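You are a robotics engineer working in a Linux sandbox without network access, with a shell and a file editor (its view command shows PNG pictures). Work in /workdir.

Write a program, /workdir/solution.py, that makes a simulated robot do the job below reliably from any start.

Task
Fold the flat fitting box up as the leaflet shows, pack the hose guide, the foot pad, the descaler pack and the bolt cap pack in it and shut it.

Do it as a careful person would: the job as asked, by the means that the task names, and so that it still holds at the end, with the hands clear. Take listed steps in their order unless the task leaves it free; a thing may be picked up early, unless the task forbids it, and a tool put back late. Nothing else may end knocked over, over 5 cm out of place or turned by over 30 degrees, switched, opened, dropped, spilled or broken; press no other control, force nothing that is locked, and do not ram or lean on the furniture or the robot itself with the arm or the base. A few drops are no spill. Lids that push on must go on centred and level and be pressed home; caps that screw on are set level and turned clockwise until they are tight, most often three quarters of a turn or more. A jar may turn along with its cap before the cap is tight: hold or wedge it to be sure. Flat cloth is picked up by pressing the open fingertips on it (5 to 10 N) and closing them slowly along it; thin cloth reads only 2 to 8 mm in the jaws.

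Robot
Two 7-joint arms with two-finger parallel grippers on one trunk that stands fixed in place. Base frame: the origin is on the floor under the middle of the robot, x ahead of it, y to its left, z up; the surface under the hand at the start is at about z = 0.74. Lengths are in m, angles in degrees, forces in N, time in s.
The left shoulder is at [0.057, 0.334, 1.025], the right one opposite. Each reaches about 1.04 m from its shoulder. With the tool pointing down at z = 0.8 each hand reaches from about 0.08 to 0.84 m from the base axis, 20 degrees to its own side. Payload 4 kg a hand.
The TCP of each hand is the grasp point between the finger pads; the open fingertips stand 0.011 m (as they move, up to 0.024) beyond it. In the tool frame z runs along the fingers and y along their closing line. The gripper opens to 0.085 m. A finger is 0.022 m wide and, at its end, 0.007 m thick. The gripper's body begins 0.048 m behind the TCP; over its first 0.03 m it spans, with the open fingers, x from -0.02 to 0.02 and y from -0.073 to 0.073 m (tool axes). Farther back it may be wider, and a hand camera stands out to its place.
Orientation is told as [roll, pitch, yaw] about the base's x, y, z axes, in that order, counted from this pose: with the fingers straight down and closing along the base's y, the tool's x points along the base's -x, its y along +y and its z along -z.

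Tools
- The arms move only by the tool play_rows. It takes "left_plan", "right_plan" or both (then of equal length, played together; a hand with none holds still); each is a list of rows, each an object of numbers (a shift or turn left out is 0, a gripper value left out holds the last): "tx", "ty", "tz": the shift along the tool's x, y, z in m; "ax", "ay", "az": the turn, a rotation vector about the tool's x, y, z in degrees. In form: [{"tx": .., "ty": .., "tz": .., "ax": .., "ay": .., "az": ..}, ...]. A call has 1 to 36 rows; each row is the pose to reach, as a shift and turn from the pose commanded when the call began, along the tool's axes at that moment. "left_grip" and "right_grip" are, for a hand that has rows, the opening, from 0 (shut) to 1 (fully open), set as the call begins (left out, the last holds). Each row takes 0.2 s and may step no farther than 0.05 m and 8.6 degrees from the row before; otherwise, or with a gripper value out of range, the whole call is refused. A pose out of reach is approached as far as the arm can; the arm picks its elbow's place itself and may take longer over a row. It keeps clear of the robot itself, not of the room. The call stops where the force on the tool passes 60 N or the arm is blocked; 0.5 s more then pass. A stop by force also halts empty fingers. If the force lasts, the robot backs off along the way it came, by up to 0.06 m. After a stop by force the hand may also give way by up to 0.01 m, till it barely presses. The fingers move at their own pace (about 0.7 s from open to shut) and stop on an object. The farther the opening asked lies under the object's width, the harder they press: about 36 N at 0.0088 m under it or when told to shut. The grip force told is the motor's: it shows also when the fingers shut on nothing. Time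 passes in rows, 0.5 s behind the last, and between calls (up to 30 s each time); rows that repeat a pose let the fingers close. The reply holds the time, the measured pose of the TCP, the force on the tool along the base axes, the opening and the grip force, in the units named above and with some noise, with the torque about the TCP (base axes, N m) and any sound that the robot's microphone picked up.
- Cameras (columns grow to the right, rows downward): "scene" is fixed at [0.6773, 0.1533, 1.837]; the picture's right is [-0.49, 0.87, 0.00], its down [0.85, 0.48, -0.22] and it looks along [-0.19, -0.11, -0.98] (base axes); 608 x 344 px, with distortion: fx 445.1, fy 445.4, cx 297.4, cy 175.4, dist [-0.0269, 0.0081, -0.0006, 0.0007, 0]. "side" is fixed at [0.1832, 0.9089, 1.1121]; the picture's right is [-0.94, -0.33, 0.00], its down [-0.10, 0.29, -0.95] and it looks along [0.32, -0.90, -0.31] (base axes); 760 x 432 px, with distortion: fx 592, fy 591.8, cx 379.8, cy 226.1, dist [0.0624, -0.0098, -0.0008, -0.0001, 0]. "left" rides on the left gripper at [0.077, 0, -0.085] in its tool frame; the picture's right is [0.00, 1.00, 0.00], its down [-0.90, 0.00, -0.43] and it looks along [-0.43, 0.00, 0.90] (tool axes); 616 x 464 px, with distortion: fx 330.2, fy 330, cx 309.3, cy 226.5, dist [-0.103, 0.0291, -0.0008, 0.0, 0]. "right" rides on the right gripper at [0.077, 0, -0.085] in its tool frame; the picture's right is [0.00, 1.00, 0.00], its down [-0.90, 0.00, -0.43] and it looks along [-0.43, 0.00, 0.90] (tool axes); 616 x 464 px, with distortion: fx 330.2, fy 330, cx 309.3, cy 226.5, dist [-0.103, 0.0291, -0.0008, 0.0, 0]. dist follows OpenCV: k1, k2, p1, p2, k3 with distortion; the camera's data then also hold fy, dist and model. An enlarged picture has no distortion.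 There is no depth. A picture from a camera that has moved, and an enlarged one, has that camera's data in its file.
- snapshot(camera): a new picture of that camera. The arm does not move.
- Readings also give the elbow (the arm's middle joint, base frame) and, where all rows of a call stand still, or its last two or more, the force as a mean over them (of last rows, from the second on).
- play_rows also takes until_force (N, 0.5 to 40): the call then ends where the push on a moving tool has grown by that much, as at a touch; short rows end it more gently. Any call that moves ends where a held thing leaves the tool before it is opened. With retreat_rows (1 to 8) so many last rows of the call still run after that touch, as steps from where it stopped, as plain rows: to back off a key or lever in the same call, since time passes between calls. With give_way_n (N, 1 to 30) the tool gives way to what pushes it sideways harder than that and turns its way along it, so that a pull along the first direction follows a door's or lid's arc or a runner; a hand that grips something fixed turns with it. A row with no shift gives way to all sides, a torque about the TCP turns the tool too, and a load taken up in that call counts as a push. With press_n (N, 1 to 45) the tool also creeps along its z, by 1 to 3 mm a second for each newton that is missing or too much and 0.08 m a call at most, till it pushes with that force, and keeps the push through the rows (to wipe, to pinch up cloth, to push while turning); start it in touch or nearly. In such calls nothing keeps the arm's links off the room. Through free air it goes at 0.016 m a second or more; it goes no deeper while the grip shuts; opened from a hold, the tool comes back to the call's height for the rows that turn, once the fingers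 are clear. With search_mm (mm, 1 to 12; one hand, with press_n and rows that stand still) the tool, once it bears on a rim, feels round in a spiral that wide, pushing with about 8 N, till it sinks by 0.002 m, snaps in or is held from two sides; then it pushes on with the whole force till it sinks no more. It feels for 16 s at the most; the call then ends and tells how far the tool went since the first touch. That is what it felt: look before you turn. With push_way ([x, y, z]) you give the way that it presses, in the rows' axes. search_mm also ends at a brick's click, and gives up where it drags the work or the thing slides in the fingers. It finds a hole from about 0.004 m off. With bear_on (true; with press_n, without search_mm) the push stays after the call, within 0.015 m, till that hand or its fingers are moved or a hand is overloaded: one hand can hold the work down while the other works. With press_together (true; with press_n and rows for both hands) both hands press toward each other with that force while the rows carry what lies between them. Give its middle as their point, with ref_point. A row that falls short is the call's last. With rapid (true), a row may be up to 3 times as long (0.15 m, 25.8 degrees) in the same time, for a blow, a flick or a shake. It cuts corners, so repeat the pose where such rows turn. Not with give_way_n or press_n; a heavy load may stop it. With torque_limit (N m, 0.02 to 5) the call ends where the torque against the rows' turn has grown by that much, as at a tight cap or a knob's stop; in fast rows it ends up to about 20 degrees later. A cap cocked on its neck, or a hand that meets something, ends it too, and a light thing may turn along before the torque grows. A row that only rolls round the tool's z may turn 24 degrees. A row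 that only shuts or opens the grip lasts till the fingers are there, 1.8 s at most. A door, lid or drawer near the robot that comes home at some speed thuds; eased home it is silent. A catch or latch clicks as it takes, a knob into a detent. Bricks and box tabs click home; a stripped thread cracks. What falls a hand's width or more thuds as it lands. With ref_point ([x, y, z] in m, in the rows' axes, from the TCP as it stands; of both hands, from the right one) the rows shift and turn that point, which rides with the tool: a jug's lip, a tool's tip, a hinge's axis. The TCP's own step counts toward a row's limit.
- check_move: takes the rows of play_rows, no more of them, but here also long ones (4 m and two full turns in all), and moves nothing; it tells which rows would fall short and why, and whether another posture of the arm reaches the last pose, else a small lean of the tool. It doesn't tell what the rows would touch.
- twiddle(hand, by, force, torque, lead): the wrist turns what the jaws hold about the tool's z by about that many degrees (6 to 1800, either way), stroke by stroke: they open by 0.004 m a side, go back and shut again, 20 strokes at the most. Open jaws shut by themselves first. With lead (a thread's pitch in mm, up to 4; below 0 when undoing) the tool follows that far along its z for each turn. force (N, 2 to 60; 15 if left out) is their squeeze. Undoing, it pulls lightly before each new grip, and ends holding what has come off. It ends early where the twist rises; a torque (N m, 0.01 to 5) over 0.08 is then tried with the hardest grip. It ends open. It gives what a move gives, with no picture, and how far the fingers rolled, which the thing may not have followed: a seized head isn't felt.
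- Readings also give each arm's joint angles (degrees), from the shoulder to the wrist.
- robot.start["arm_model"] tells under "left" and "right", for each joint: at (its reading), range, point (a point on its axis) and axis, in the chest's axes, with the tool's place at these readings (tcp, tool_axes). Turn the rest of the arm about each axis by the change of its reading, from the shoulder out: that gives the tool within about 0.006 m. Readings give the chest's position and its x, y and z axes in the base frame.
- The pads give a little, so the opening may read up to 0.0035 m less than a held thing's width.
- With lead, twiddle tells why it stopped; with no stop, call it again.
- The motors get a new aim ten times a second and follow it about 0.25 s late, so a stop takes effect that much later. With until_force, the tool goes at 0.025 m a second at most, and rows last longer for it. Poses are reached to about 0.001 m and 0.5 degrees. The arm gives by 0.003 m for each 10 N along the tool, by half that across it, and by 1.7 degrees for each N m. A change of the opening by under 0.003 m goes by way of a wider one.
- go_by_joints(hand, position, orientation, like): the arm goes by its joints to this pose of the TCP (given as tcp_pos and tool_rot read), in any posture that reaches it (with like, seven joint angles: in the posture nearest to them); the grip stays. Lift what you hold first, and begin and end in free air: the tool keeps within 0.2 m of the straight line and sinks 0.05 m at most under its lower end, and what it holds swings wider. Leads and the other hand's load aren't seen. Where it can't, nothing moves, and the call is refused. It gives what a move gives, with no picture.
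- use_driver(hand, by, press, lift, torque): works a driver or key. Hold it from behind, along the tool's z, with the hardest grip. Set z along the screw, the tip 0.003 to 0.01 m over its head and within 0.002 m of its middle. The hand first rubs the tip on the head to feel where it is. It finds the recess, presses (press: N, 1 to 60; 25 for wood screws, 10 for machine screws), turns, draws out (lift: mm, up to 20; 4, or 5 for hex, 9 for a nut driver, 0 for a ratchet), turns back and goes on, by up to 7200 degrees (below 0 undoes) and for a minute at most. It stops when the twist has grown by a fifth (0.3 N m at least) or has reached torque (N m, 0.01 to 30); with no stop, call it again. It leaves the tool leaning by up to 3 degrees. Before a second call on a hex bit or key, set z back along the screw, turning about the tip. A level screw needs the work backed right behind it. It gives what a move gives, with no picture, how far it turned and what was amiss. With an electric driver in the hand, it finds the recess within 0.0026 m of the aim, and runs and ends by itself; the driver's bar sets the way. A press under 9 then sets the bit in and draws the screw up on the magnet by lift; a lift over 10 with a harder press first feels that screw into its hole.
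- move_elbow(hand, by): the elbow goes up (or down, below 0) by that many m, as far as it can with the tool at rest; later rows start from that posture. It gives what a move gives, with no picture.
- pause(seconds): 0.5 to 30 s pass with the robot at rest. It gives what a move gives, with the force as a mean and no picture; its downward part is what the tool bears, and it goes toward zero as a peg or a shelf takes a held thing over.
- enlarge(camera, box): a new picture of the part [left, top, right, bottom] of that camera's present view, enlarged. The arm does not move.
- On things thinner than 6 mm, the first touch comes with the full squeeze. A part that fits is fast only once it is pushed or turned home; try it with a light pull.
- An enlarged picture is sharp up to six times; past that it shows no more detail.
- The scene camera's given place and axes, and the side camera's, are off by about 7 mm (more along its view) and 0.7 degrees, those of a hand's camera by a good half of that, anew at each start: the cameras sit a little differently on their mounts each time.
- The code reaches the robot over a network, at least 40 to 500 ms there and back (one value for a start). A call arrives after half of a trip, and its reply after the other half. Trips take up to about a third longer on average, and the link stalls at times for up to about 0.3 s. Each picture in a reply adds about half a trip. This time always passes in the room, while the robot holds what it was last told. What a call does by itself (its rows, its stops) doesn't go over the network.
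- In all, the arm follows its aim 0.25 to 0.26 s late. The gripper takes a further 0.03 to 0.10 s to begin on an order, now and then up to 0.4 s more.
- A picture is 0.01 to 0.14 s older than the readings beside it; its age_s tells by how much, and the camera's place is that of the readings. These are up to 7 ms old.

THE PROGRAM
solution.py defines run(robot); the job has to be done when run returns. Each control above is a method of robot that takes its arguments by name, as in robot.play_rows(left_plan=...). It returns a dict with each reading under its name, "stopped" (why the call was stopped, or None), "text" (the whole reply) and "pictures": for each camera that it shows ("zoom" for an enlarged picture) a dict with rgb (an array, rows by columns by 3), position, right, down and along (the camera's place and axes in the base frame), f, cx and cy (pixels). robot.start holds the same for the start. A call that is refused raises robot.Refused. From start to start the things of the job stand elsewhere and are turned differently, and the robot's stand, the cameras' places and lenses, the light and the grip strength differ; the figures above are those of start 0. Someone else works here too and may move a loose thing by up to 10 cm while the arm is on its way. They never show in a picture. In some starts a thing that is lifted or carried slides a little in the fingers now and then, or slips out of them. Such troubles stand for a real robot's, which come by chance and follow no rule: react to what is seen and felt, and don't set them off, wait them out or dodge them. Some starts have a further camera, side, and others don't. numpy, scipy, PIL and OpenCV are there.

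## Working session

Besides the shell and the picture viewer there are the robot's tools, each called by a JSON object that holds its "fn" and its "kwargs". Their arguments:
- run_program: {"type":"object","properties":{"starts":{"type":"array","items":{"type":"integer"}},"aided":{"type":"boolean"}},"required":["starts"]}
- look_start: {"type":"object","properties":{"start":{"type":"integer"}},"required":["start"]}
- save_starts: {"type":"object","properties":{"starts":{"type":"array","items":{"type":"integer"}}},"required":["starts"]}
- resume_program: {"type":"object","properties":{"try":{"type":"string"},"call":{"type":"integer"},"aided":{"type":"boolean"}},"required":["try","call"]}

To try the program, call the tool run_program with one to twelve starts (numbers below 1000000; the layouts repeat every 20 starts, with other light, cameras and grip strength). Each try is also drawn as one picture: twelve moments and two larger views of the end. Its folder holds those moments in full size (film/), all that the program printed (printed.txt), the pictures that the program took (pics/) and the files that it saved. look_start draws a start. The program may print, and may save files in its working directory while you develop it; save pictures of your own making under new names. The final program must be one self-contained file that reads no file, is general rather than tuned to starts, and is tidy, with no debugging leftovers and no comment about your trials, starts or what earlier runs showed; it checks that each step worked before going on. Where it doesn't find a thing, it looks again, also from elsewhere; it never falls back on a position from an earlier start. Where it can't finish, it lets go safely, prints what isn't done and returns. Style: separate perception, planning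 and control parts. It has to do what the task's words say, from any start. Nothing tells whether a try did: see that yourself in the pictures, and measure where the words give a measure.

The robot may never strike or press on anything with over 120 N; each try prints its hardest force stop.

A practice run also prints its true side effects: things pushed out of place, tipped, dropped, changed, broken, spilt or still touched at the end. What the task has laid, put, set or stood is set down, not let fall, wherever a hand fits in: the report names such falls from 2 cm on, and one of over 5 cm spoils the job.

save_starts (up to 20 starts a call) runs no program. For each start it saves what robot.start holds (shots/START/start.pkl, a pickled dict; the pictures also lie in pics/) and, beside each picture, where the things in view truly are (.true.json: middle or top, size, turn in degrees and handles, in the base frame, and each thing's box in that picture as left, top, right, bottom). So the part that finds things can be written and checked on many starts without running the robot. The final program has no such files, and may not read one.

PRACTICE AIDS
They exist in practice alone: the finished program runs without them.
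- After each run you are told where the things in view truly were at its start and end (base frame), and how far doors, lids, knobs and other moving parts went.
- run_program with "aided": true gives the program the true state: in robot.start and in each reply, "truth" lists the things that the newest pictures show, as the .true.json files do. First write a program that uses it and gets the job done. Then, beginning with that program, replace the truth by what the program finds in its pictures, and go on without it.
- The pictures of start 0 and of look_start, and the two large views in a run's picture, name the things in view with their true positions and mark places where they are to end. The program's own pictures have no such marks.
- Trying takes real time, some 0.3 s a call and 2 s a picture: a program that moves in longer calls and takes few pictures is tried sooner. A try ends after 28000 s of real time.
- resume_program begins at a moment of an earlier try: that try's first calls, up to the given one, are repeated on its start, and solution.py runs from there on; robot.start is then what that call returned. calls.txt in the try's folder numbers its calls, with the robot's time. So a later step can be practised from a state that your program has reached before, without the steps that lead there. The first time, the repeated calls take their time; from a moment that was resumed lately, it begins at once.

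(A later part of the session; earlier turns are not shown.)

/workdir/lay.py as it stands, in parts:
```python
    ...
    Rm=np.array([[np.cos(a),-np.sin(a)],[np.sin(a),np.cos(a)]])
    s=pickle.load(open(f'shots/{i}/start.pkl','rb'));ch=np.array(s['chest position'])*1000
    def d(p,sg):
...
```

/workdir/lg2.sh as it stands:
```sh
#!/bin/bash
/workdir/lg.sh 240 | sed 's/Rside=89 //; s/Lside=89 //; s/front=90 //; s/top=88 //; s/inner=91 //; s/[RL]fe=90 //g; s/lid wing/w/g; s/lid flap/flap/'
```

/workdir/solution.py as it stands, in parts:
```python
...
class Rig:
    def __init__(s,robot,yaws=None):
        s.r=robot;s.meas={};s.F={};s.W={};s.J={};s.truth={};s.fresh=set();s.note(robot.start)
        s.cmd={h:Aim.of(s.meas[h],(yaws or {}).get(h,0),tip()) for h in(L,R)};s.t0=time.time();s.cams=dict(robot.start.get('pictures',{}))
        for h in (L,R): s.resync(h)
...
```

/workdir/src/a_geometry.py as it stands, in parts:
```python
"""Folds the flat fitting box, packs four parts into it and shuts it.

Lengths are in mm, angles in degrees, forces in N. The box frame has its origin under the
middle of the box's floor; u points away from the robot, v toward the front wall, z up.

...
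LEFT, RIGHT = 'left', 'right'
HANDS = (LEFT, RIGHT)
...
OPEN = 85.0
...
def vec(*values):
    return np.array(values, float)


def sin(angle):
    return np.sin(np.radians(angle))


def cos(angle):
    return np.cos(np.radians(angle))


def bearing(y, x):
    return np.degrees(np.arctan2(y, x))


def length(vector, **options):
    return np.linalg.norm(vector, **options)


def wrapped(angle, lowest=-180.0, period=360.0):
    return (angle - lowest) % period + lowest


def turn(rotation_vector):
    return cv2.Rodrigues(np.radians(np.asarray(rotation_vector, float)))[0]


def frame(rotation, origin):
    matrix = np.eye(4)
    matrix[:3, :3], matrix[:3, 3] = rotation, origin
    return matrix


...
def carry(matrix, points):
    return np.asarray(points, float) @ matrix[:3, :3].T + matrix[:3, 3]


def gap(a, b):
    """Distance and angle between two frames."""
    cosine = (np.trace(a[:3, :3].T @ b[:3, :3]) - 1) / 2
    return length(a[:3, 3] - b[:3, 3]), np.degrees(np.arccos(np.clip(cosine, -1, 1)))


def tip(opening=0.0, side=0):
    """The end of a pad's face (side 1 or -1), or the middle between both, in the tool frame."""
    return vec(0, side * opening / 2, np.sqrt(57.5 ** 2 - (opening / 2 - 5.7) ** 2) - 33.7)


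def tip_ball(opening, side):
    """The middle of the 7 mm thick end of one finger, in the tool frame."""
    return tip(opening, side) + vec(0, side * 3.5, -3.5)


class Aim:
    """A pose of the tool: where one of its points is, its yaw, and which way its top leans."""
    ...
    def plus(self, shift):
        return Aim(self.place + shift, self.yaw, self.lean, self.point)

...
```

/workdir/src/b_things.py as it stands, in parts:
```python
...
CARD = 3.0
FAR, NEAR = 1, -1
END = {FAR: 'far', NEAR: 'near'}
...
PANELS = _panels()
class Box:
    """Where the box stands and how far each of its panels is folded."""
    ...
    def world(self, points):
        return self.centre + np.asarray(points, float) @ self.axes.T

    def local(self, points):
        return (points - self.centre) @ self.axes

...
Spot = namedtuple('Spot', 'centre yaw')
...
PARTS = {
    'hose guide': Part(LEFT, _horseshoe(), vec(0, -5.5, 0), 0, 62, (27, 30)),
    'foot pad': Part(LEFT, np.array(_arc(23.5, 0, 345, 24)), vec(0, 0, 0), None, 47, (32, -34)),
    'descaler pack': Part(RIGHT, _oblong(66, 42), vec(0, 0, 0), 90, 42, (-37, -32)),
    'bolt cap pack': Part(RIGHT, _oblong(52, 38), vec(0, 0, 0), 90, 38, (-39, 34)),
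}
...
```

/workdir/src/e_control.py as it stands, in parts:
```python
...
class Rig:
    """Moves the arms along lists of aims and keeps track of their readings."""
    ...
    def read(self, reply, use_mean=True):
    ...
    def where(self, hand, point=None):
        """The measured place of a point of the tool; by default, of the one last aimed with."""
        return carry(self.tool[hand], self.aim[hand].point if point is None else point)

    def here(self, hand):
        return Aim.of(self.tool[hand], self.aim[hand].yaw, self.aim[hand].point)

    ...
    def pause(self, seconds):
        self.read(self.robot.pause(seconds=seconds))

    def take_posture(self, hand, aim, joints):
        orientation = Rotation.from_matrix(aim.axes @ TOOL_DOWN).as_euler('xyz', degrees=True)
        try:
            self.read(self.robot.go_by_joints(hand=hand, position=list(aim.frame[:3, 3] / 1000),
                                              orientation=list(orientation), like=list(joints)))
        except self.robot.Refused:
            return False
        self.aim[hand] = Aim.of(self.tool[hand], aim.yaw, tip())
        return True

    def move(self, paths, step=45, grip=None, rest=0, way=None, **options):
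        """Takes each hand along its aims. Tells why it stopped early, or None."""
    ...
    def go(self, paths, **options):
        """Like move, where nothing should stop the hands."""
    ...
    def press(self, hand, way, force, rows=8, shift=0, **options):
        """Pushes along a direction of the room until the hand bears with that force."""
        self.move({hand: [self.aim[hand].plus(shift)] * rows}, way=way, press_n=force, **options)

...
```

```bash
cd /workdir/src
cat > d_planning.py <<'E'

# ======================================================================== planning

OWN_SIDE = {LEFT: 1, RIGHT: -1}
ARM_REACH = 712.0       # from the shoulder to the wrist, with some reserve
WRIST_TO_TCP = 310.0
TRAVEL = 125.0          # a height of the fingertips that clears all panels but the raised lid


class Reach:
    """Chooses among plans by what the arms can reach."""

    def __init__(self, start):
        chest = frame(np.array(start['chest axes']).T, 1000 * np.array(start['chest position']))
        self.shoulder = {hand: carry(chest, 1000 * np.array(start['arm_model'][hand]['point'][1]))
                         for hand in HANDS}

    def stretch(self, hand, aims):
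        return max(length(carry(aim.frame, -Z * WRIST_TO_TCP) - self.shoulder[hand]) for aim in aims)

    def choose(self, hand, options, aims_of):
        """The first option whose aims are all within reach, or else the one that comes nearest."""
        return min(options, key=lambda option: max(ARM_REACH, self.stretch(hand, aims_of(option))))


def upright(angle):
    """The direction in the v-z plane at an angle from v."""
    return vec(0, cos(angle), sin(angle))


def touching(box, place, normal, yaw, lean):
    """The shut fingers' end laid against a surface."""
    aim = box.aim(place, yaw, lean, tip() - 3 * Z)
    across = np.abs(aim.axes.T @ box.axes @ normal)
    return aim.plus(box.axes @ normal * (3 + 8 * across[0] + 4 * across[1]))


class EdgeFold:
    """Aims for folding a panel that lies flat: an open finger lifts its edge, the shut fingers crease it."""

    def __init__(self, box, name, along, yaw):
        panel = PANELS[name]
        self.box, self.yaw, self.out, self.reach = box, yaw, panel.out, panel.reach
        self.hinge = panel.hinge + along * np.abs(np.cross(panel.out, Z))
        self.outer_finger = np.sign(turn(Z * yaw) @ Y @ panel.out)
        self.crease_point = tip_ball(0, -self.outer_finger)

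    def open_at(self, beyond, height, lean=3):
        """The outer finger's pad so far beyond the flat panel's edge."""
        place = self.hinge + self.out * (self.reach + beyond) + Z * (height - CARD / 2)
        return self.box.aim(place, self.yaw, self.out * lean, tip(OPEN, self.outer_finger))

    def lifting(self, start, top=62):
        """The arc of the caught edge, from the aim that presses on it."""
        return [start.plus(self.box.axes @ (Z * self.reach * sin(a)
                                            - self.out * (self.reach * (1 - cos(a)) + 1.5 * np.radians(a))))
                for a in np.linspace(0, top, 6)[1:]]

    def letting_go(self):
        return [self.open_at(-10, self.reach, 5), self.open_at(6, self.reach - 5, 5),
                self.open_at(8, self.reach + 25, 5)]

    def shut_at(self, angle, leans, lap=9):
        """The shut fingers behind the panel at this angle, leaning outward and sideways."""
        outward, sideways = leans
        along = self.out * cos(angle) + Z * sin(angle)
        behind = self.out * sin(angle) - Z * cos(angle)
        if angle + outward < 90:
            place = (along * self.reach + behind * CARD / 2 + (self.out * cos(outward) - Z * sin(outward)) * 4
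                     - (self.out * sin(outward) + Z * cos(outward)) * lap)
        else:
            place = along * (self.reach - lap) + behind * 5.5
        corner = 9 * sin(length(sideways)) * max(0, -cos(angle))
        return self.box.aim(self.hinge + place + Z * corner, self.yaw, self.out * outward + sideways,
                            self.crease_point)

    def hooking(self, angle, leans):
        """From above, down beside the sprung edge, then behind it."""
        first = self.shut_at(angle, leans)
        beside = first.plus(self.box.axes @ self.out * 9)
        return [beside.plus(Z * 55), beside, first]

    def angle_at(self, place, leans):
        """The angle of the panel if the crease point is at this place of the room."""
        offset = self.box.local(place) - self.hinge
        out, up = offset @ self.out, offset[2] - 9 * sin(length(leans[1]))
        return bearing(up, out) + np.degrees(np.arcsin(5.5 / np.hypot(out, up)))


def ear_sweep(box, su, sv, side_angle, yaw, lean):
    """A function that gives the shut fingers' aim behind an ear at any angle of it."""
    def behind(angle, rise=0):
        height = 10 + 10 * max(0, sin(angle))
        hinge = vec(su * (89 + height / np.tan(np.radians(side_angle))), sv * 78, height + rise)
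        along = Y * sv * cos(angle) - X * su * sin(angle)
        normal = X * su * cos(angle) + Y * sv * sin(angle)
        axes = turn(Z * yaw)
        half = 11 * abs(normal @ axes[:, 0]) + 6 * abs(normal @ axes[:, 1]) + 1.5
        return box.aim(hinge + along * 43 + normal * half, yaw, Y * sv * lean + X * su * 3 * cos(angle))
    return behind


class FrontRoll:
    """The left hand's aims for raising the front wall and rolling its inner wall over the ears."""
    YAW, OPENING, AT_U = 180, 46, 52

    def __init__(self, box):
        self.box = box

    def edge(self, v, height, lean=5, u=0):
        return self.box.aim((u, v, height), self.YAW, Y * lean, tip(OPEN, -1))

    def buckling(self, edge):
        """Up and inward from where the finger presses on the edge, then on to the upright."""
        lifted = [self.edge(edge - 8 - z * z / 104 - 0.06 * z, z) for z in (4, 10, 17, 24, 30)]
        shift = edge - 191.5
        hooked = [self.edge(v + shift, z, lean) for v, z, lean in ((169, 33, 12), (166, 35, 20), (163, 38, 28))]
        raised = [self.edge(81.5 + shift + 90 * cos(a), 1.5 + 90 * sin(a), 28) for a in np.linspace(32, 90, 7)]
        return lifted, hooked, raised

    def letting_go(self):
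        return [self.edge(120, 90, 28), self.edge(170, 75, 25), self.edge(210, 70, 25)]

    def inner_finger(self, v, height, lean):
        return self.box.aim((self.AT_U, v, height), self.YAW, Y * lean, tip_ball(self.OPENING, 1))

    def behind(self, front, inner):
        """From above, down beyond the sprung wall's edge, then behind it."""
        low = min(58, self._on_wall(front, front + inner + 4, 20).place[2] - self.box.centre[2] + 3)
        return [self.inner_finger(200, 100, 25), self.inner_finger(190, low + 2, 20), self.inner_finger(165, low, 20)]

    def _on_wall(self, front, slope, lean):
        ridge = vec(0, 81.5, 1.5) + 53 * upright(front) + 6.9 * upright(front + 12)
        return self.inner_finger(*(ridge + 38 * upright(slope) + 5.5 * upright(slope - 90))[1:], lean)

    def rolling(self):
        stages = [(front, front + 38, 20) for front in (35, 50, 65, 80, 88)]
        stages += [(90, 145, 15), (88, 165, 10), (87, 180, 10), (87, 195, 8), (88, 210, 4), (89, 222, 0)]
        return [self._on_wall(*stage) for stage in stages]

    def pinching(self):
        """Pairs of an aim and a grip that close the fingers round the folded wall."""
        return [(self.box.aim((self.AT_U, v, z), self.YAW, point=tip(max(9, grip))), grip)
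                for v, z, grip in ((75, 28, 34), (76, 25, 22), (77, 24, 12), (78, 25, 0))]


def on_lid(box, u, slope, past, bend, yaw, lean, kink=6, clear=0):
    """The shut fingers on the outside of the lid, which points at `slope` from v.

    They lie `past` its front corner on the flap, which is bent by `bend`, or before it if below 0.
    """
    back = min(90, 180 - slope - kink)
    corner = vec(u, -81.5, 1.5) + 53.1 * upright(180 - back) + 153 * upright(slope)
    normal = upright(slope + 90 - np.clip(past / 8 + 0.5, 0, 1) * bend)
    place = corner + past * upright(slope - bend * (past > 0)) + normal * (CARD / 2 + clear)
    return touching(box, place, normal, yaw, lean)


def lid_raising(box, flap):
    """The right hand's ways under the flap, up with the lid and back wall, and away again."""
    def under_flap(slope, bend=80, clear=0):
        return on_lid(box, 0, slope, 20, bend, -180, -Y * 40, min(10, (180 - slope) * 0.4), clear)

    start = under_flap(180, flap, 10)
    return ([start.plus(Z * 70 - start.axes[:, 2] * 50), start.plus(-start.axes[:, 2] * 50), start],
            [under_flap(180, flap + 8), under_flap(178, 72)]
            + [under_flap(slope) for slope in (175, 170, 160, 150, 140, 130, 120, 110, 100, 90, 85, 78)],
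            [under_flap(slope) for slope in (90, 105, 120, 135)] + [under_flap(135, clear=30)])


class LidClosing:
    """The right hand's aims for bringing the lid over and tucking its flap in."""
    AT_U = -35

    def __init__(self, box, flap):
        self.box, self.flap = box, flap

    def _path(self, stages):
        return [on_lid(self.box, self.AT_U, slope, past, self.flap + 1 if bend is None else bend, yaw,
                       Y * lean_v - X * lean_u) for slope, past, bend, yaw, lean_v, lean_u in stages]

    def behind(self, slope):
        start = self._path([(min(165, slope + 20), -15, None, -35, -50, 5)])[0]
        return [start.plus(self.box.axes @ vec(0, -60, 130)), start.plus(self.box.axes @ vec(0, -45, 35)), start]

    def standing_up(self):
        """Up to the vertical, then low on the lid to set the back wall against the ears."""
        return self._path([(145, -18, None, -35, -50, 5), (130, -18, None, -30, -48, 5), (115, -18, None, -20, -45, 5),
                           (100, -18, None, -10, -40, 5), (92, -60, None, 0, -40, 8), (85, -100, None, 0, -38, 10),
                           (75, -98, None, 0, -32, 12)])

    def coming_over(self):
        return self._path([(62, -88, None, 0, -22, 18), (54, -60, None, 0, -12, 22), (47, -35, None, 0, -5, 25),
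                           (42, -8, None, 0, 0, 30)])

    def tucking(self, lean_v):
        bend = self.flap
        return self._path([(42, 5, bend + 1, 0, min(0, lean_v), 30), (42, 15, bend + 3, 0, min(0, lean_v), 30),
                           (42, 28, bend + 5, 0, min(0, lean_v), 30), (39, 28, max(78, bend + 10), 0, lean_v - 4, 32)]
                          + [(slope, 28, bend, 0, lean_v, 35)
                             for slope, bend in ((33, 92), (27, 104), (21, 110), (17, 110), (13.5, 106))])

    def on_top(self, height):
        return self.box.aim((self.AT_U, 45, height), 0, -X * 35)


GRIP_HEIGHT = 6.0       # of the fingertips over a part's underside
CARRY_LOW, CARRY_HIGH = 45.0, 88.0


def grasp_for(name, spot, box):
    """The aim that grips a part where it lies."""
    part = PARTS[name]
    across = box.yaw if part.across is None else spot.yaw + part.across
    yaw = wrapped(across - 90 - box.yaw, 30 if part.hand == LEFT else -210, 180) + box.yaw
    return Aim(spot.centre + turn(Z * spot.yaw) @ part.grip + Z * GRIP_HEIGHT, yaw, point=tip(part.width))


def setting_down(name, spot, grasp, box):
    """The aim that stands a gripped part in its place in the box."""
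    part = PARTS[name]
    yaw = box.yaw + 90 * OWN_SIDE[part.hand]
    grip = turn(Z * (spot.yaw + yaw - grasp.yaw)) @ part.grip
    return Aim(box.world((*part.slot, CARD + GRIP_HEIGHT)) + grip, yaw, point=grasp.point)


def way_to_box(hand, start, goal, box):
    """From over a part's place to over its place in the box, on the near side of the raised lid."""
    def at(u, v, height, yaw):
        return box.aim((u, v, height), yaw, point=goal.point)

    (u, v, _), (goal_u, goal_v, _) = box.local(start.place), box.local(goal.place)
    if hand == LEFT:
        way = [at(goal_u, 150, CARRY_LOW, 90), at(goal_u, 135, CARRY_HIGH, 90)]
    else:
        way = [at(u, min(v, -385), CARRY_LOW, start.yaw - box.yaw), at(-120, -385, CARRY_LOW, -20),
               at(-148, -330, CARRY_LOW, -15), at(-148, -90, CARRY_LOW, -15), at(-148, -40, CARRY_HIGH, -15)]
    return way + [at(goal_u, goal_v, CARRY_HIGH, goal.yaw - box.yaw)]


def way_from_box(hand, box):
    """From over the box back to the hand's side of it."""
    if hand == LEFT:
        return [box.aim((0, 220, TRAVEL), 90)]
    return [box.aim((-160, -40, 150), -15), box.aim((-160, -370, 150), -20)]

E
cat > f_job.py <<'E'

# ======================================================================== the job

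class Job:
    def __init__(self, robot):
        self.rig = Rig(robot)
        self.reach = Reach(robot.start)
        self.eyes = Eyes(robot, self.rig)
        self.box = None
        self.spots = {}
        self.holding = set()

    def look(self, *loose, **expected):
        self.box = self.eyes.track(self.box, loose)
        return self.box

    # ------------------------------------------------------------------ finding the blank

    def survey(self):
        rig = self.rig
        self.box = box = self.eyes.find_blank()
        for hand in HANDS:
            side = OWN_SIDE[hand]
            rig.take_posture(hand, Aim((400, side * 260 + 0.5 * box.centre[1], box.centre[2] + 300), side * 45),
                             (0, 15, -10, 90, 5, 75, 110))
        views = []
        for left, right in ((((-20, 90, 280), 15), ((-20, -270, 280), -15)),
                            (((0, 130, 260), 180), ((0, -270, 240), -180)),
                            (((0, 130, 220), 90), ((0, -290, 220), -90))):
            rig.go({LEFT: box.aim(*left), RIGHT: box.aim(*right)}, rest=2)
            views += self.eyes.take_all(box)
        self.box = self.eyes.calibrate(box, views)
        for name in PARTS:
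            self.spots[name] = self.eyes.find_part(name, views, self.box)

    # ------------------------------------------------------------------ holding the box down

    def hold(self, hand, place, yaw, lean, force, other=None):
        """Bears down on a place of the box with the shut fingers, while the other hand gets ready."""
        rig = self.rig

        def over(height):
            return self.box.aim(vec(*place) + Z * height, yaw, Y * OWN_SIDE[hand] * lean)

        rig.go({hand: over(TRAVEL - place[2]), **(other or {})}, grip={hand: 0}, rest=2)
        self.look()
        rig.go({hand: [over(50), over(10)]}, step=30, rest=1)
        self.holding.add(hand)
        rig.press(hand, -Z, force, bear_on=True)
        rig.press(hand, -Z, force, rows=5, shift=0.6 * rig.force[hand] * (1, 1, 0), bear_on=True)
        self.look()

    def let_go(self, hand):
        rig = self.rig
        rig.go({hand: rig.here(hand).plus(Z * 12)}, step=20, rest=2)
        self.holding.discard(hand)
        rig.go({hand: rig.aim[hand].plus(Z * (TRAVEL - self.box.local(rig.aim[hand].place)[2]))})

    # ------------------------------------------------------------------ sides, wings and flap

    def catch_edge(self, hand, above, beside, inward):
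        """Sets the open finger down beside a flat edge and presses it against the edge."""
        rig = self.rig
        rig.go({hand: above}, grip={hand: OPEN}, rest=2)
        rig.go({hand: beside}, step=25, rest=1)
        rig.press(hand, -Z, 3, rows=7)
        rig.press(hand, self.box.axes @ inward, 13, rows=12)

    def lift_edge(self, hand, name, along, yaw):
        rig, plan = self.rig, EdgeFold(self.box, name, along, yaw)
        self.catch_edge(hand, plan.open_at(6, 75), plan.open_at(6, 4), -plan.out)
        rig.go({hand: plan.lifting(rig.aim[hand])}, rest=2)
        rig.go({hand: plan.letting_go()}, step=15, rest=2)
        self.look(name)

    def crease(self, hand, name, along, yaw, goal):
        rig, plan = self.rig, EdgeFold(self.box, name, along, yaw)
        start = self.box.folds[name] - 9
        sideways = np.abs(np.cross(plan.out, Z)) * (OWN_SIDE[hand] if plan.out[0] else -1)
        options = [(outward, sideways * aside) for outward, aside in ((8, 0), (4, 0), (4, 10), (0, 10), (0, 20), (-4, 22))]
        leans = self.reach.choose(hand, options, lambda option: plan.hooking(start, option))
        above, *behind = plan.hooking(start, leans)
        rig.go({hand: above}, grip={hand: 0}, rest=3)
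        angle = min(135, goal)
        rig.go({hand: behind + [plan.shut_at(a, leans) for a in np.linspace(start, angle, 14)[1:]]}, step=25, rest=1)
        for _ in range(8):
            short = goal - plan.angle_at(rig.where(hand), leans)
            if short < 1.5 or length(rig.force[hand]) > 28:
                break
            angle += min(12, 1.4 * short)
            rig.go({hand: plan.shut_at(angle, leans)}, rest=1)
        rig.pause(4)
        rig.go({hand: [plan.shut_at(a, leans) for a in (140, 120, 100, 85) if a < goal]
                + [plan.shut_at(75, leans).plus(Z * 45)]})

    def fold_edge(self, hand, name, along, yaw, goal):
        self.lift_edge(hand, name, along, yaw)
        self.crease(hand, name, along, yaw, goal)
        plan = EdgeFold(self.box, name, along, yaw)
        self.rig.go({hand: self.box.aim(plan.hinge - plan.out * 25 + Z * TRAVEL, yaw)}, rest=2)
        self.look(name)

    def fold_sides(self):
        box = self.box
        self.hold(RIGHT, (0, -45, CARD), 0, 35, 42, {LEFT: box.aim((90, 50, TRAVEL), 90)})
        self.fold_edge(LEFT, 'far side', 35, 90, 159)
        self.let_go(RIGHT)
        self.hold(LEFT, (0, 45, CARD), 180, 35, 42, {RIGHT: self.box.aim((-90, -50, TRAVEL), -90)})
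        self.fold_edge(RIGHT, 'near side', -35, -90, 159)

    # ------------------------------------------------------------------ ears

    def fold_ear(self, su, sv, goal=150):
        hand = LEFT if sv > 0 else RIGHT
        rig, name = self.rig, f"{END[su]} {'front' if sv > 0 else 'back'} ear"
        start = self.box.folds[name] - 14

        def sweep(lean):
            return ear_sweep(self.box, su, sv, self.box.folds[f'{END[su]} side'], 15 * sv, lean)

        behind = sweep(self.reach.choose(hand, (15, 20, 25, 30), lambda lean: [sweep(lean)(start)]))
        rig.go({hand: [behind(start, TRAVEL - 10), behind(start, 65)]}, grip={hand: 0}, rest=2)
        rig.go({hand: [behind(a) for a in np.linspace(start, goal, 20)]}, step=25, rest=2)
        rig.pause(3)
        rig.go({hand: [behind(goal - 25), behind(goal - 50), behind(goal - 65, 10), behind(goal - 70, 60),
                       behind(goal - 70, 100)]}, rest=2)
        self.look(name)

    def fold_back_ears(self):
        self.fold_ear(NEAR, -1)
        self.fold_ear(FAR, -1)

    def fold_front_ears(self):
        self.let_go(LEFT)
        self.hold(RIGHT, (0, -35, CARD), 0, 30, 40, {LEFT: self.box.aim((60, 130, TRAVEL), 15, Y * 15)})
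        self.fold_ear(FAR, 1)
        self.fold_ear(NEAR, 1)

    # ------------------------------------------------------------------ the front wall

    def raise_front(self):
        rig, plan = self.rig, FrontRoll(self.box)
        rig.go({LEFT: plan.edge(197.5, TRAVEL)}, grip={LEFT: OPEN})
        self.catch_edge(LEFT, plan.edge(197.5, 60), plan.edge(197.5, 4), -Y)
        for part in plan.buckling(self.box.local(rig.where(LEFT))[1]):
            rig.go({LEFT: part}, rest=2)
        rig.go({LEFT: plan.letting_go()}, step=25, rest=2)
        self.look('front', 'inner')

    def roll_front(self):
        rig, plan = self.rig, FrontRoll(self.box)
        above, *behind = plan.behind(self.box.folds['front'], self.box.folds['inner'])
        rig.go({LEFT: above}, grip={LEFT: plan.OPENING}, rest=3)
        rig.go({LEFT: behind + plan.rolling()}, rest=2)
        for aim, grip in plan.pinching():
            rig.go({LEFT: aim}, grip={LEFT: grip}, rest=3 if grip else 5)
        self.holding.add(LEFT)
        rig.press(LEFT, -Z, 35, bear_on=True)
        self.let_go(RIGHT)
        rig.heard = ''
        v = self.box.local(rig.where(LEFT))[1] - 1
        rig.go({RIGHT: [self.box.aim((-70, 0, 115), 0, -X * 20 - Y * 10)]
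                + [self.box.aim((-52, v, height), 0, -X * 20) for height in (100, 68)]}, rest=2)
        for force in (15, 25, 35, 45):
            rig.press(RIGHT, -Z, force, rows=6)
        self.let_go(RIGHT)
        rig.go({LEFT: rig.here(LEFT)}, step=10, rest=2)
        self.holding.discard(LEFT)
        rig.go({LEFT: rig.aim[LEFT]}, grip={LEFT: 30}, rest=4)
        rig.go({LEFT: rig.aim[LEFT].plus(Z * 100), RIGHT: self.box.aim((-80, -120, TRAVEL), -30)}, rest=2)
        self.look('inner')

    # ------------------------------------------------------------------ the lid

    def fold_wings_and_flap(self):
        self.hold(LEFT, (0, -170, CARD), 180, 35, 42, {RIGHT: self.box.aim((60, -290, TRAVEL), -90)})
        self.fold_edge(RIGHT, 'far wing', -245, -90, 153)
        self.rig.go({RIGHT: self.box.aim((-60, -280, TRAVEL), -90)})
        self.fold_edge(RIGHT, 'near wing', -245, -90, 153)
        self.rig.go({RIGHT: self.box.aim((0, -320, TRAVEL), -180)})
        self.fold_edge(RIGHT, 'flap', 0, -180, 100)

    def hold_front_wall(self, other):
        self.hold(LEFT, (50, 73.5, 56), 180, 40, 30, other)

    def raise_lid(self):
        rig = self.rig
        self.let_go(LEFT)
        self.hold_front_wall({RIGHT: self.box.aim((0, -350, TRAVEL), -180, -Y * 40)})
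        under, up, away = lid_raising(self.box, self.box.folds['flap'])
        rig.go({RIGHT: under}, step=25, rest=1)
        rig.go({RIGHT: up}, step=25, rest=1)
        rig.pause(2)
        rig.go({RIGHT: away + [self.box.aim((0, -380, 170), -180)]}, step=30, rest=2)
        self.let_go(LEFT)
        self.look('back', 'lid', 'flap')

    def shut_lid(self):
        rig = self.rig
        self.hold_front_wall({RIGHT: self.box.aim((-35, -380, 190), -35, -Y * 30)})
        plan = LidClosing(self.box, self.box.folds['flap'])
        rig.go({RIGHT: plan.behind(180 - self.box.folds['back'] - self.box.folds['lid'])}, step=30, grip={RIGHT: 0})
        rig.go({RIGHT: plan.standing_up()}, step=25, rest=1)
        rig.go({RIGHT: plan.coming_over()}, step=20, rest=1)
        self.look('lid')
        rig.go({RIGHT: plan.tucking(self.reach.choose(RIGHT, (8, 4, 0, -4, -8), plan.tucking))}, step=12, rest=1)
        rig.go({RIGHT: rig.aim[RIGHT].plus(self.box.axes @ vec(0, 14, 4))}, step=20, rest=1)
        rig.go({RIGHT: [rig.aim[RIGHT].plus(Z * 50), plan.on_top(TRAVEL)]}, rest=2)
        self.look('lid')
        rig.go({RIGHT: [plan.on_top(95), plan.on_top(76)]}, step=12, rest=1)
        rig.go({LEFT: [rig.here(LEFT), rig.here(LEFT).plus(self.box.axes @ vec(0, 50, 70))]}, step=20, rest=2)
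        self.holding.discard(LEFT)
        rig.go({RIGHT: plan.on_top(63)}, step=8, rest=4)
        rig.go({RIGHT: plan.on_top(TRAVEL)})
        rig.go({LEFT: self.box.aim((0, 200, 160), 90), RIGHT: self.box.aim((0, -200, 160), -90)}, rest=2)
        self.look('lid')

    # ------------------------------------------------------------------ packing

    def pack(self, name):
        rig, part = self.rig, PARTS[name]
        hand = part.hand
        grasp = grasp_for(name, self.spots[name], self.box)
        rig.go({hand: grasp.plus(Z * TRAVEL)}, grip={hand: min(OPEN, part.width + 24)}, rest=2)
        self.spots[name] = spot = self.eyes.find_part(name, self.eyes.take_all(self.box), self.box)
        grasp = grasp_for(name, spot, self.box)
        rig.go({hand: [grasp.plus(Z * 50), grasp.plus(Z * 18)]}, rest=1)
        rig.move({hand: grasp}, until_force=8)
        rig.go({hand: rig.aim[hand]}, grip={hand: part.width - 12}, rest=4)
        rig.go({hand: grasp.plus(Z * (CARRY_LOW - GRIP_HEIGHT))}, step=20)
        goal = setting_down(name, spot, grasp, self.box)
        rig.go({hand: way_to_box(hand, rig.aim[hand], goal, self.box)}, step=35, rest=2)
        self.look()
        goal = setting_down(name, spot, grasp, self.box)
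        rig.go({hand: [goal.plus(Z * 60), goal.plus(Z * 10)]}, step=20, rest=1)
        rig.move({hand: goal.plus(-Z * 3)}, until_force=2.5)
        rig.go({hand: rig.aim[hand]}, grip={hand: part.width + 7}, rest=3)
        rig.go({hand: [goal.plus(Z * 25), goal.plus(Z * TRAVEL)]}, step=25, rest=2)
        self.look()
        rig.go({hand: way_from_box(hand, self.box)})

    def pack_all(self):
        self.rig.go({LEFT: way_from_box(LEFT, self.box)})
        for name in ('hose guide', 'foot pad', 'descaler pack', 'bolt cap pack'):
            self.pack(name)

    def steps(self):
        return [self.survey, self.fold_sides, self.fold_back_ears, self.fold_front_ears, self.raise_front,
                self.roll_front, self.fold_wings_and_flap, self.raise_lid, self.pack_all, self.shut_lid]


def run(robot):
    job = Job(robot)
    for step in job.steps():
        step()
E
cat > c_aided.py <<'E'
import pickle, sys, time, os
np.set_printoptions(suppress=True, linewidth=200)
def log(*a):
    with open('log.txt', 'a') as f: f.write(' '.join(str(x) for x in a) + '\n')
TRUE_NAMES = {'front wall': 'front', 'wall top': 'ridge', 'inner wall': 'inner', 'back wall': 'back', 'lid': 'lid', 'lid flap': 'flap'}
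for _a, _b in (('right', 'near'), ('left', 'far')):
    TRUE_NAMES.update({f'{_a} side': f'{_b} side', f'{_a} lid wing': f'{_b} wing', f'{_a} front ear': f'{_b} front ear', f'{_a} back ear': f'{_b} back ear'})
SHORT = lambda n: ''.join(w[0] for w in n.split()) if ' ' in n else n
class Eyes:
    def __init__(s, robot, rig):
        s.robot, s.rig, s.truth, s.n = robot, rig, {}, 0
        s.note(robot.start); s.scene = robot.start.get('pictures', {}).get('scene')
    def note(s, r):
        for t in r.get('truth') or []: s.truth[t['name'].replace('flat fitting box ', '')] = t
        return r
    def true_box(s):
        b = s.truth['flat fitting box']
        box = Box((b['centre'][0] * 1000, b['centre'][1] * 1000, 749), wrapped(b['yaw'] - 180))
        for n, m in TRUE_NAMES.items():
            if n in s.truth: box.folds[m] = s.truth[n]['now']
        return box
    def find_blank(s): return s.true_box()
    def calibrate(s, box, views): return s.true_box()
    def take_all(s, box):
        pics = {}
        for cam in HANDS: pics[cam] = s.note(s.robot.snapshot(camera=cam))['pictures'][cam]
        c = s.scene; d = box.world((0, -60, 20)) / 1000 - c['position']; z = d @ c['along']
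        x = c['cx'] + c['f'] * (d @ c['right']) / z; y = c['cy'] + c['f'] * (d @ c['down']) / z; r = c['f'] * 0.31 / z
        H, W = c['rgb'].shape[:2]
        pics['scene'] = s.note(s.robot.enlarge(camera='scene', box=[int(max(0, x - r)), int(max(0, y - r)), int(min(W, x + r)), int(min(H, y + r))]))['pictures']['zoom']
        f = sys._getframe(1)
        while f.f_code.co_name in ('track', 'look'): f = f.f_back
        tag = f.f_code.co_name + ' ' + str(f.f_locals.get('name', ''))
        for p in pics.values(): p['png'] = cv2.imencode('.png', p['rgb'])[1]; del p['rgb']
        os.makedirs('looks', exist_ok=True)
        g = s.rig
        pickle.dump(dict(tag=tag, pics=pics, truth=dict(s.truth), tool=g.tool, joints=g.joints, opening=g.opening, elbow=g.elbow), open(f'looks/{s.n:03d}.pkl', 'wb'))
        b = s.true_box()
        log(f'  LOOK {s.n} {tag}:', np.round(b.centre[:2]), round(b.yaw), 'tilt', s.truth['flat fitting box']['tilt'], ' '.join(f'{SHORT(n)}={a:.0f}' for n, a in b.folds.items() if abs(a - getattr(s, 'old', {}).get(n, 0)) > 1.5))
        s.old = b.folds; s.n += 1
        return []
    def track(s, box, loose):
        s.take_all(box); return s.true_box()
    def find_part(s, name, views, box):
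        t = s.truth[name]; return Spot(vec(t['centre'][0] * 1000, t['centre'][1] * 1000, t['foot_top_z'][0] * 1000), t['yaw'])
E
cat > z_dev.py <<'E'

class Spy:
    def __init__(s, robot): s.r, s.calls = robot, 0
    def __getattr__(s, k):
        f = getattr(s.r, k)
        if k in ('start', 'Refused'): return f
        def call(**a):
            s.calls += 1
            try: r = f(**a)
            except s.r.Refused as e: log(s.calls, 'REFUSED', k, e); raise
            if 't' in r: s.t = r['t']
            for l in r['text'].split('\n'):
                if 'left_tcp_pos' in r and not re.match(r'(left|right)[_ ]|t:|chest', l): log('     >>', l[:230])
            return r
        return call
_play0 = Rig._play
def _play(s, rows, grip, way, options):
    out = _play0(s, rows, grip, way, options)
    f = sys._getframe(1)
    while f.f_code.co_name in ('move', 'go', 'press'): f = f.f_back
    box = JOB.box; o = f'{s.robot.calls} {s.robot.t:.0f}s {f.f_code.co_name}:{f.f_lineno}'
    for h in rows:
        d, a = gap(rows[h][-1].frame, s.tool[h]); lim = np.abs(s.joints[h]) > (172, 123, 172, 142, 172, 114, 172)
        o += f' | {h[0]} {np.round(box.local(s.where(h)), 1)} F{np.round(s.force[h] @ box.axes, 1)} w{s.opening[h]:.0f}'
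        if length(s.force[h]) < 2.5 and (d > 6 or a > 2.5) and not options: o += f' SHORT {d:.0f} {a:.0f}'
        if lim.any() or s.joints[h][3] < 12: o += f' LIMIT {s.joints[h]}'
    log(re.sub(r'\[ ', '[', re.sub(' +', ' ', o)))
    return out
Rig._play = _play
RESUME = os.path.exists('/workdir/resume.txt') and open('/workdir/resume.txt').read().split()
def run(robot):
    global JOB
    spy = Spy(robot); first = 0
    if RESUME and robot.start.get('t', 1) > 0:
        S = pickle.load(open(f'/workdir/runs/{RESUME[0]}/state_{RESUME[1]}.pkl', 'rb'))
        class R: pass
        spy.r = R(); spy.r.__dict__.update({k: getattr(robot, k) for k in ('play_rows', 'snapshot', 'enlarge', 'pause', 'go_by_joints', 'Refused', 'check_move', 'move_elbow')}); spy.r.start = S['start']
        JOB = job = Job(spy); first = int(RESUME[1]); spy.calls = S['calls']; spy.t = S['t']
        job.__dict__.update(S['job']); job.rig.__dict__.update(S['rig']); job.eyes.__dict__.update(S['eyes'])
        job.box = Box(*job.box); job.rig.aim = {h: Aim(*a) for h, a in job.rig.aim.items()}; job.spots = {n: p and Spot(*p) for n, p in job.spots.items()}
    else:
        JOB = job = Job(spy); spy.t = 0
        pickle.dump(dict(robot.start), open('start.pkl', 'wb'))
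    for k, step in list(enumerate(job.steps()))[first:]:
        if k:
            b = job.box
            J = {n: v for n, v in job.__dict__.items() if n not in ('rig', 'eyes', 'reach')}; J['box'] = (b.centre, b.yaw, b.folds); J['spots'] = {n: p and tuple(p) for n, p in job.spots.items()}
            G = {n: v for n, v in job.rig.__dict__.items() if n not in ('robot', '_left_over')}; G['aim'] = {h: (a.place, a.yaw, a.lean, a.point) for h, a in job.rig.aim.items()}
            pickle.dump(dict(start=dict(spy.start), calls=spy.calls, t=spy.t, job=J, rig=G, eyes={n: v for n, v in job.eyes.__dict__.items() if n not in ('robot', 'rig', 'arms')}), open(f'state_{k}.pkl', 'wb'))
        log(f'=== step {k} {step.__name__} after call {spy.calls}')
        try: step()
        except Trouble as e: log('TROUBLE', e); break
        if RESUME and len(RESUME) > 2 and k >= int(RESUME[2]): break
E
cd /workdir; cat > mka.sh <<'E'
#!/bin/bash
cd /workdir/src; cat a_geometry.py b_things.py c_aided.py d_planning.py e_control.py f_job.py z_dev.py > ../solution.py; python3 -m py_compile ../solution.py
E
chmod +x mka.sh; ./mka.sh
```

```text
(no output)
```

{"fn": "run_program", "kwargs": {"starts": [2,8], "aided": true}}

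```text
start 2: the program ran to its end; ended at 498 s after 352 calls; force stops 0; side effects: none; picture: runs/040_start2/film.png
truly, at the start (base frame, m): flat fitting box middle [0.592, 0.107, 0.75], turned 176.0 degrees; hose guide middle [0.739, 0.303, 0.757], turned 72.0 degrees; flat fitting box inside top [0.592, 0.105, 0.752], turned 176.0 degrees; foot pad middle [0.462, 0.362, 0.757], turned -34.0 degrees; descaler pack middle [0.683, -0.327, 0.757], turned 63.0 degrees; bolt cap pack middle [0.438, -0.365, 0.757], turned 135.0 degrees; flat fitting box lid middle [0.578, -0.104, 0.75], turned to 0.0 degrees (shut 90.0, open 0.0); flat fitting box right lid wing middle [0.473, -0.101, 0.75], turned to 0.0 degrees (shut 90.0, open 0.0); flat fitting box lid flap middle [0.571, -0.202, 0.75], turned to 0.0 degrees (shut 90.0, open 0.0); flat fitting box back wall middle [0.585, -0.001, 0.75], turned to -0.0 degrees (shut 90.0, open 0.0); flat fitting box right back ear middle [0.47, 0.007, 0.75], turned to 0.0 degrees (shut 90.0, open 0.0); flat fitting box left lid wing middle [0.682, -0.115, 0.75], turned to 0.0 degrees (shut 90.0, open 0.0); flat fitting box right front ear middle [0.484, 0.222, 0.75], turned to -0.0 degrees (shut 90.0, open 0.0); flat fitting box left back ear middle [0.7, -0.008, 0.75], turned to 0.0 degrees (shut 90.0, open 0.0); flat fitting box inner wall middle [0.603, 0.274, 0.75], turned to -0.0 degrees (shut 90.0, open 0.0); flat fitting box wall top middle [0.601, 0.244, 0.75], turned to -0.0 degrees (shut 90.0, open 0.0)
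truly, at the end (base frame, m): flat fitting box middle [0.598, 0.109, 0.75], turned 178.0 degrees; hose guide middle [0.629, 0.139, 0.76], turned -1.0 degrees; flat fitting box inside top [0.598, 0.107, 0.752], turned 178.0 degrees; foot pad middle [0.627, 0.074, 0.76], turned -34.0 degrees; descaler pack middle [0.56, 0.078, 0.76], turned 88.0 degrees; bolt cap pack middle [0.561, 0.144, 0.76], turned 88.0 degrees; flat fitting box lid flap middle [0.587, -0.178, 0.808], turned to 66.8 degrees (shut 90.0, open 0.0); flat fitting box lid middle [0.59, -0.1, 0.768], turned to 13.5 degrees (shut 90.0, open 0.0); flat fitting box right lid wing middle [0.505, -0.096, 0.789], turned to 88.8 degrees (shut 90.0, open 0.0); flat fitting box left lid wing middle [0.675, -0.102, 0.789], turned to 89.0 degrees (shut 90.0, open 0.0); flat fitting box inner wall middle [0.604, 0.275, 0.759], turned to 16.6 degrees (shut 90.0, open 0.0); flat fitting box wall top middle [0.603, 0.247, 0.751], turned to 1.3 degrees (shut 90.0, open 0.0); flat fitting box left front ear middle [0.66, 0.188, 0.776], turned to 83.8 degrees (shut 90.0, open 0.0); flat fitting box front wall middle [0.602, 0.217, 0.751], turned to 0.1 degrees (shut 90.0, open 0.0); flat fitting box right back ear middle [0.534, 0.03, 0.778], turned to 83.9 degrees (shut 90.0, open 0.0); flat fitting box back wall middle [0.594, 0.0, 0.75], turned to -0.0 degrees (shut 90.0, open 0.0)
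truly, parts that move: flat fitting box lid turns from 90 (shut) to 0 (open) degrees: 0 at the start, -0.3 to 13.5 on the way, 13.5 at the end; flat fitting box right lid wing turns from 90 (shut) to 0 (open) degrees: 0 at the start, 0 to 152.5 on the way, 88.8 at the end; flat fitting box lid flap turns from 90 (shut) to 0 (open) degrees: 0 at the start, 0 to 132.1 on the way, 66.8 at the end; flat fitting box back wall turns from 90 (shut) to 0 (open) degrees: -0 at the start, -2.1 to 0.3 on the way, -0 at the end; flat fitting box right back ear turns from 90 (shut) to 0 (open) degrees: 0 at the start, -77.3 to 147.5 on the way, 83.9 at the end; flat fitting box left lid wing turns from 90 (shut) to 0 (open) degrees: 0 at the start, 0 to 154.2 on the way, 89 at the end; flat fitting box right front ear turns from 90 (shut) to 0 (open) degrees: -0 at the start, -77.4 to 153.2 on the way, 87.5 at the end; flat fitting box left back ear turns from 90 (shut) to 0 (open) degrees: 0 at the start, -77.8 to 147.9 on the way, 84.3 at the end

start 8: the program ran to its end; ended at 485 s after 351 calls; force stops 0; side effects: none; picture: runs/040_start8/film.png
truly, at the start (base frame, m): flat fitting box middle [0.489, -0.052, 0.75], turned -177.0 degrees; hose guide middle [0.595, 0.26, 0.757], turned 126.0 degrees; flat fitting box inside top [0.489, -0.054, 0.752], turned -177.0 degrees; foot pad middle [0.329, 0.188, 0.757], turned -58.0 degrees; descaler pack middle [0.662, -0.463, 0.757], turned -21.0 degrees; bolt cap pack middle [0.459, -0.496, 0.757], turned -37.0 degrees; flat fitting box inner wall middle [0.48, 0.115, 0.75], turned to -0.0 degrees (shut 90.0, open 0.0); flat fitting box wall top middle [0.482, 0.086, 0.75], turned to -0.0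 degrees (shut 90.0, open 0.0); flat fitting box front wall middle [0.483, 0.056, 0.75], turned to -0.0 degrees (shut 90.0, open 0.0); flat fitting box left front ear middle [0.599, 0.061, 0.75], turned to -0.0 degrees (shut 90.0, open 0.0); flat fitting box lid middle [0.5, -0.263, 0.75], turned to 0.0 degrees (shut 90.0, open 0.0); flat fitting box right lid wing middle [0.395, -0.272, 0.75], turned to 0.0 degrees (shut 90.0, open 0.0); flat fitting box right front ear middle [0.368, 0.049, 0.75], turned to -0.0 degrees (shut 90.0, open 0.0); flat fitting box lid flap middle [0.505, -0.362, 0.75], turned to 0.0 degrees (shut 90.0, open 0.0); flat fitting box left side middle [0.604, -0.046, 0.75], turned to -0.0 degrees (shut 90.0, open 0.0); flat fitting box back wall middle [0.494, -0.16, 0.75], turned to -0.0 degrees (shut 90.0, open 0.0)
truly, at the end (base frame, m): flat fitting box middle [0.496, -0.047, 0.751], turned -175.0 degrees; hose guide middle [0.522, -0.017, 0.761], turned -176.0 degrees; flat fitting box inside top [0.496, -0.049, 0.752], turned -175.0 degrees; foot pad middle [0.53, -0.077, 0.761], turned -58.0 degrees; descaler pack middle [0.463, -0.083, 0.761], turned 95.0 degrees; bolt cap pack middle [0.455, -0.016, 0.761], turned -85.0 degrees; flat fitting box lid flap middle [0.519, -0.334, 0.808], turned to 65.5 degrees (shut 90.0, open 0.0); flat fitting box lid middle [0.513, -0.256, 0.768], turned to 13.5 degrees (shut 90.0, open 0.0); flat fitting box right lid wing middle [0.429, -0.261, 0.789], turned to 90.0 degrees (shut 90.0, open 0.0); flat fitting box left lid wing middle [0.598, -0.247, 0.789], turned to 89.1 degrees (shut 90.0, open 0.0); flat fitting box inner wall middle [0.483, 0.119, 0.758], turned to 15.8 degrees (shut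 90.0, open 0.0); flat fitting box wall top middle [0.485, 0.09, 0.751], turned to 1.0 degrees (shut 90.0, open 0.0); flat fitting box right front ear middle [0.429, 0.034, 0.777], turned to 73.7 degrees (shut 90.0, open 0.0); flat fitting box back wall middle [0.505, -0.155, 0.751], turned to -0.1 degrees (shut 90.0, open 0.0); flat fitting box right back ear middle [0.443, -0.133, 0.777], turned to 84.9 degrees (shut 90.0, open 0.0); flat fitting box front wall middle [0.488, 0.061, 0.751], turned to 0.2 degrees (shut 90.0, open 0.0)
truly, parts that move: flat fitting box inner wall turns from 90 (shut) to 0 (open) degrees: -0 at the start, -0 to 38.6 on the way, 15.8 at the end; flat fitting box wall top turns from 90 (shut) to 0 (open) degrees: -0 at the start, -0 to 16 on the way, 1 at the end; flat fitting box front wall turns from 90 (shut) to 0 (open) degrees: -0 at the start, -0.1 to 1.3 on the way, 0.2 at the end; flat fitting box left front ear turns from 90 (shut) to 0 (open) degrees: -0 at the start, -78.4 to 149.5 on the way, 86 at the end; flat fitting box lid turns from 90 (shut) to 0 (open) degrees: 0 at the start, -0.3 to 13.5 on the way, 13.5 at the end; flat fitting box right lid wing turns from 90 (shut) to 0 (open) degrees: 0 at the start, 0 to 155.4 on the way, 90 at the end; flat fitting box right front ear turns from 90 (shut) to 0 (open) degrees: -0 at the start, -76.4 to 149.7 on the way, 73.7 at the end; flat fitting box lid flap turns from 90 (shut) to 0 (open) degrees: 0 at the start, 0 to 129.9 on the way, 65.5 at the end
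```

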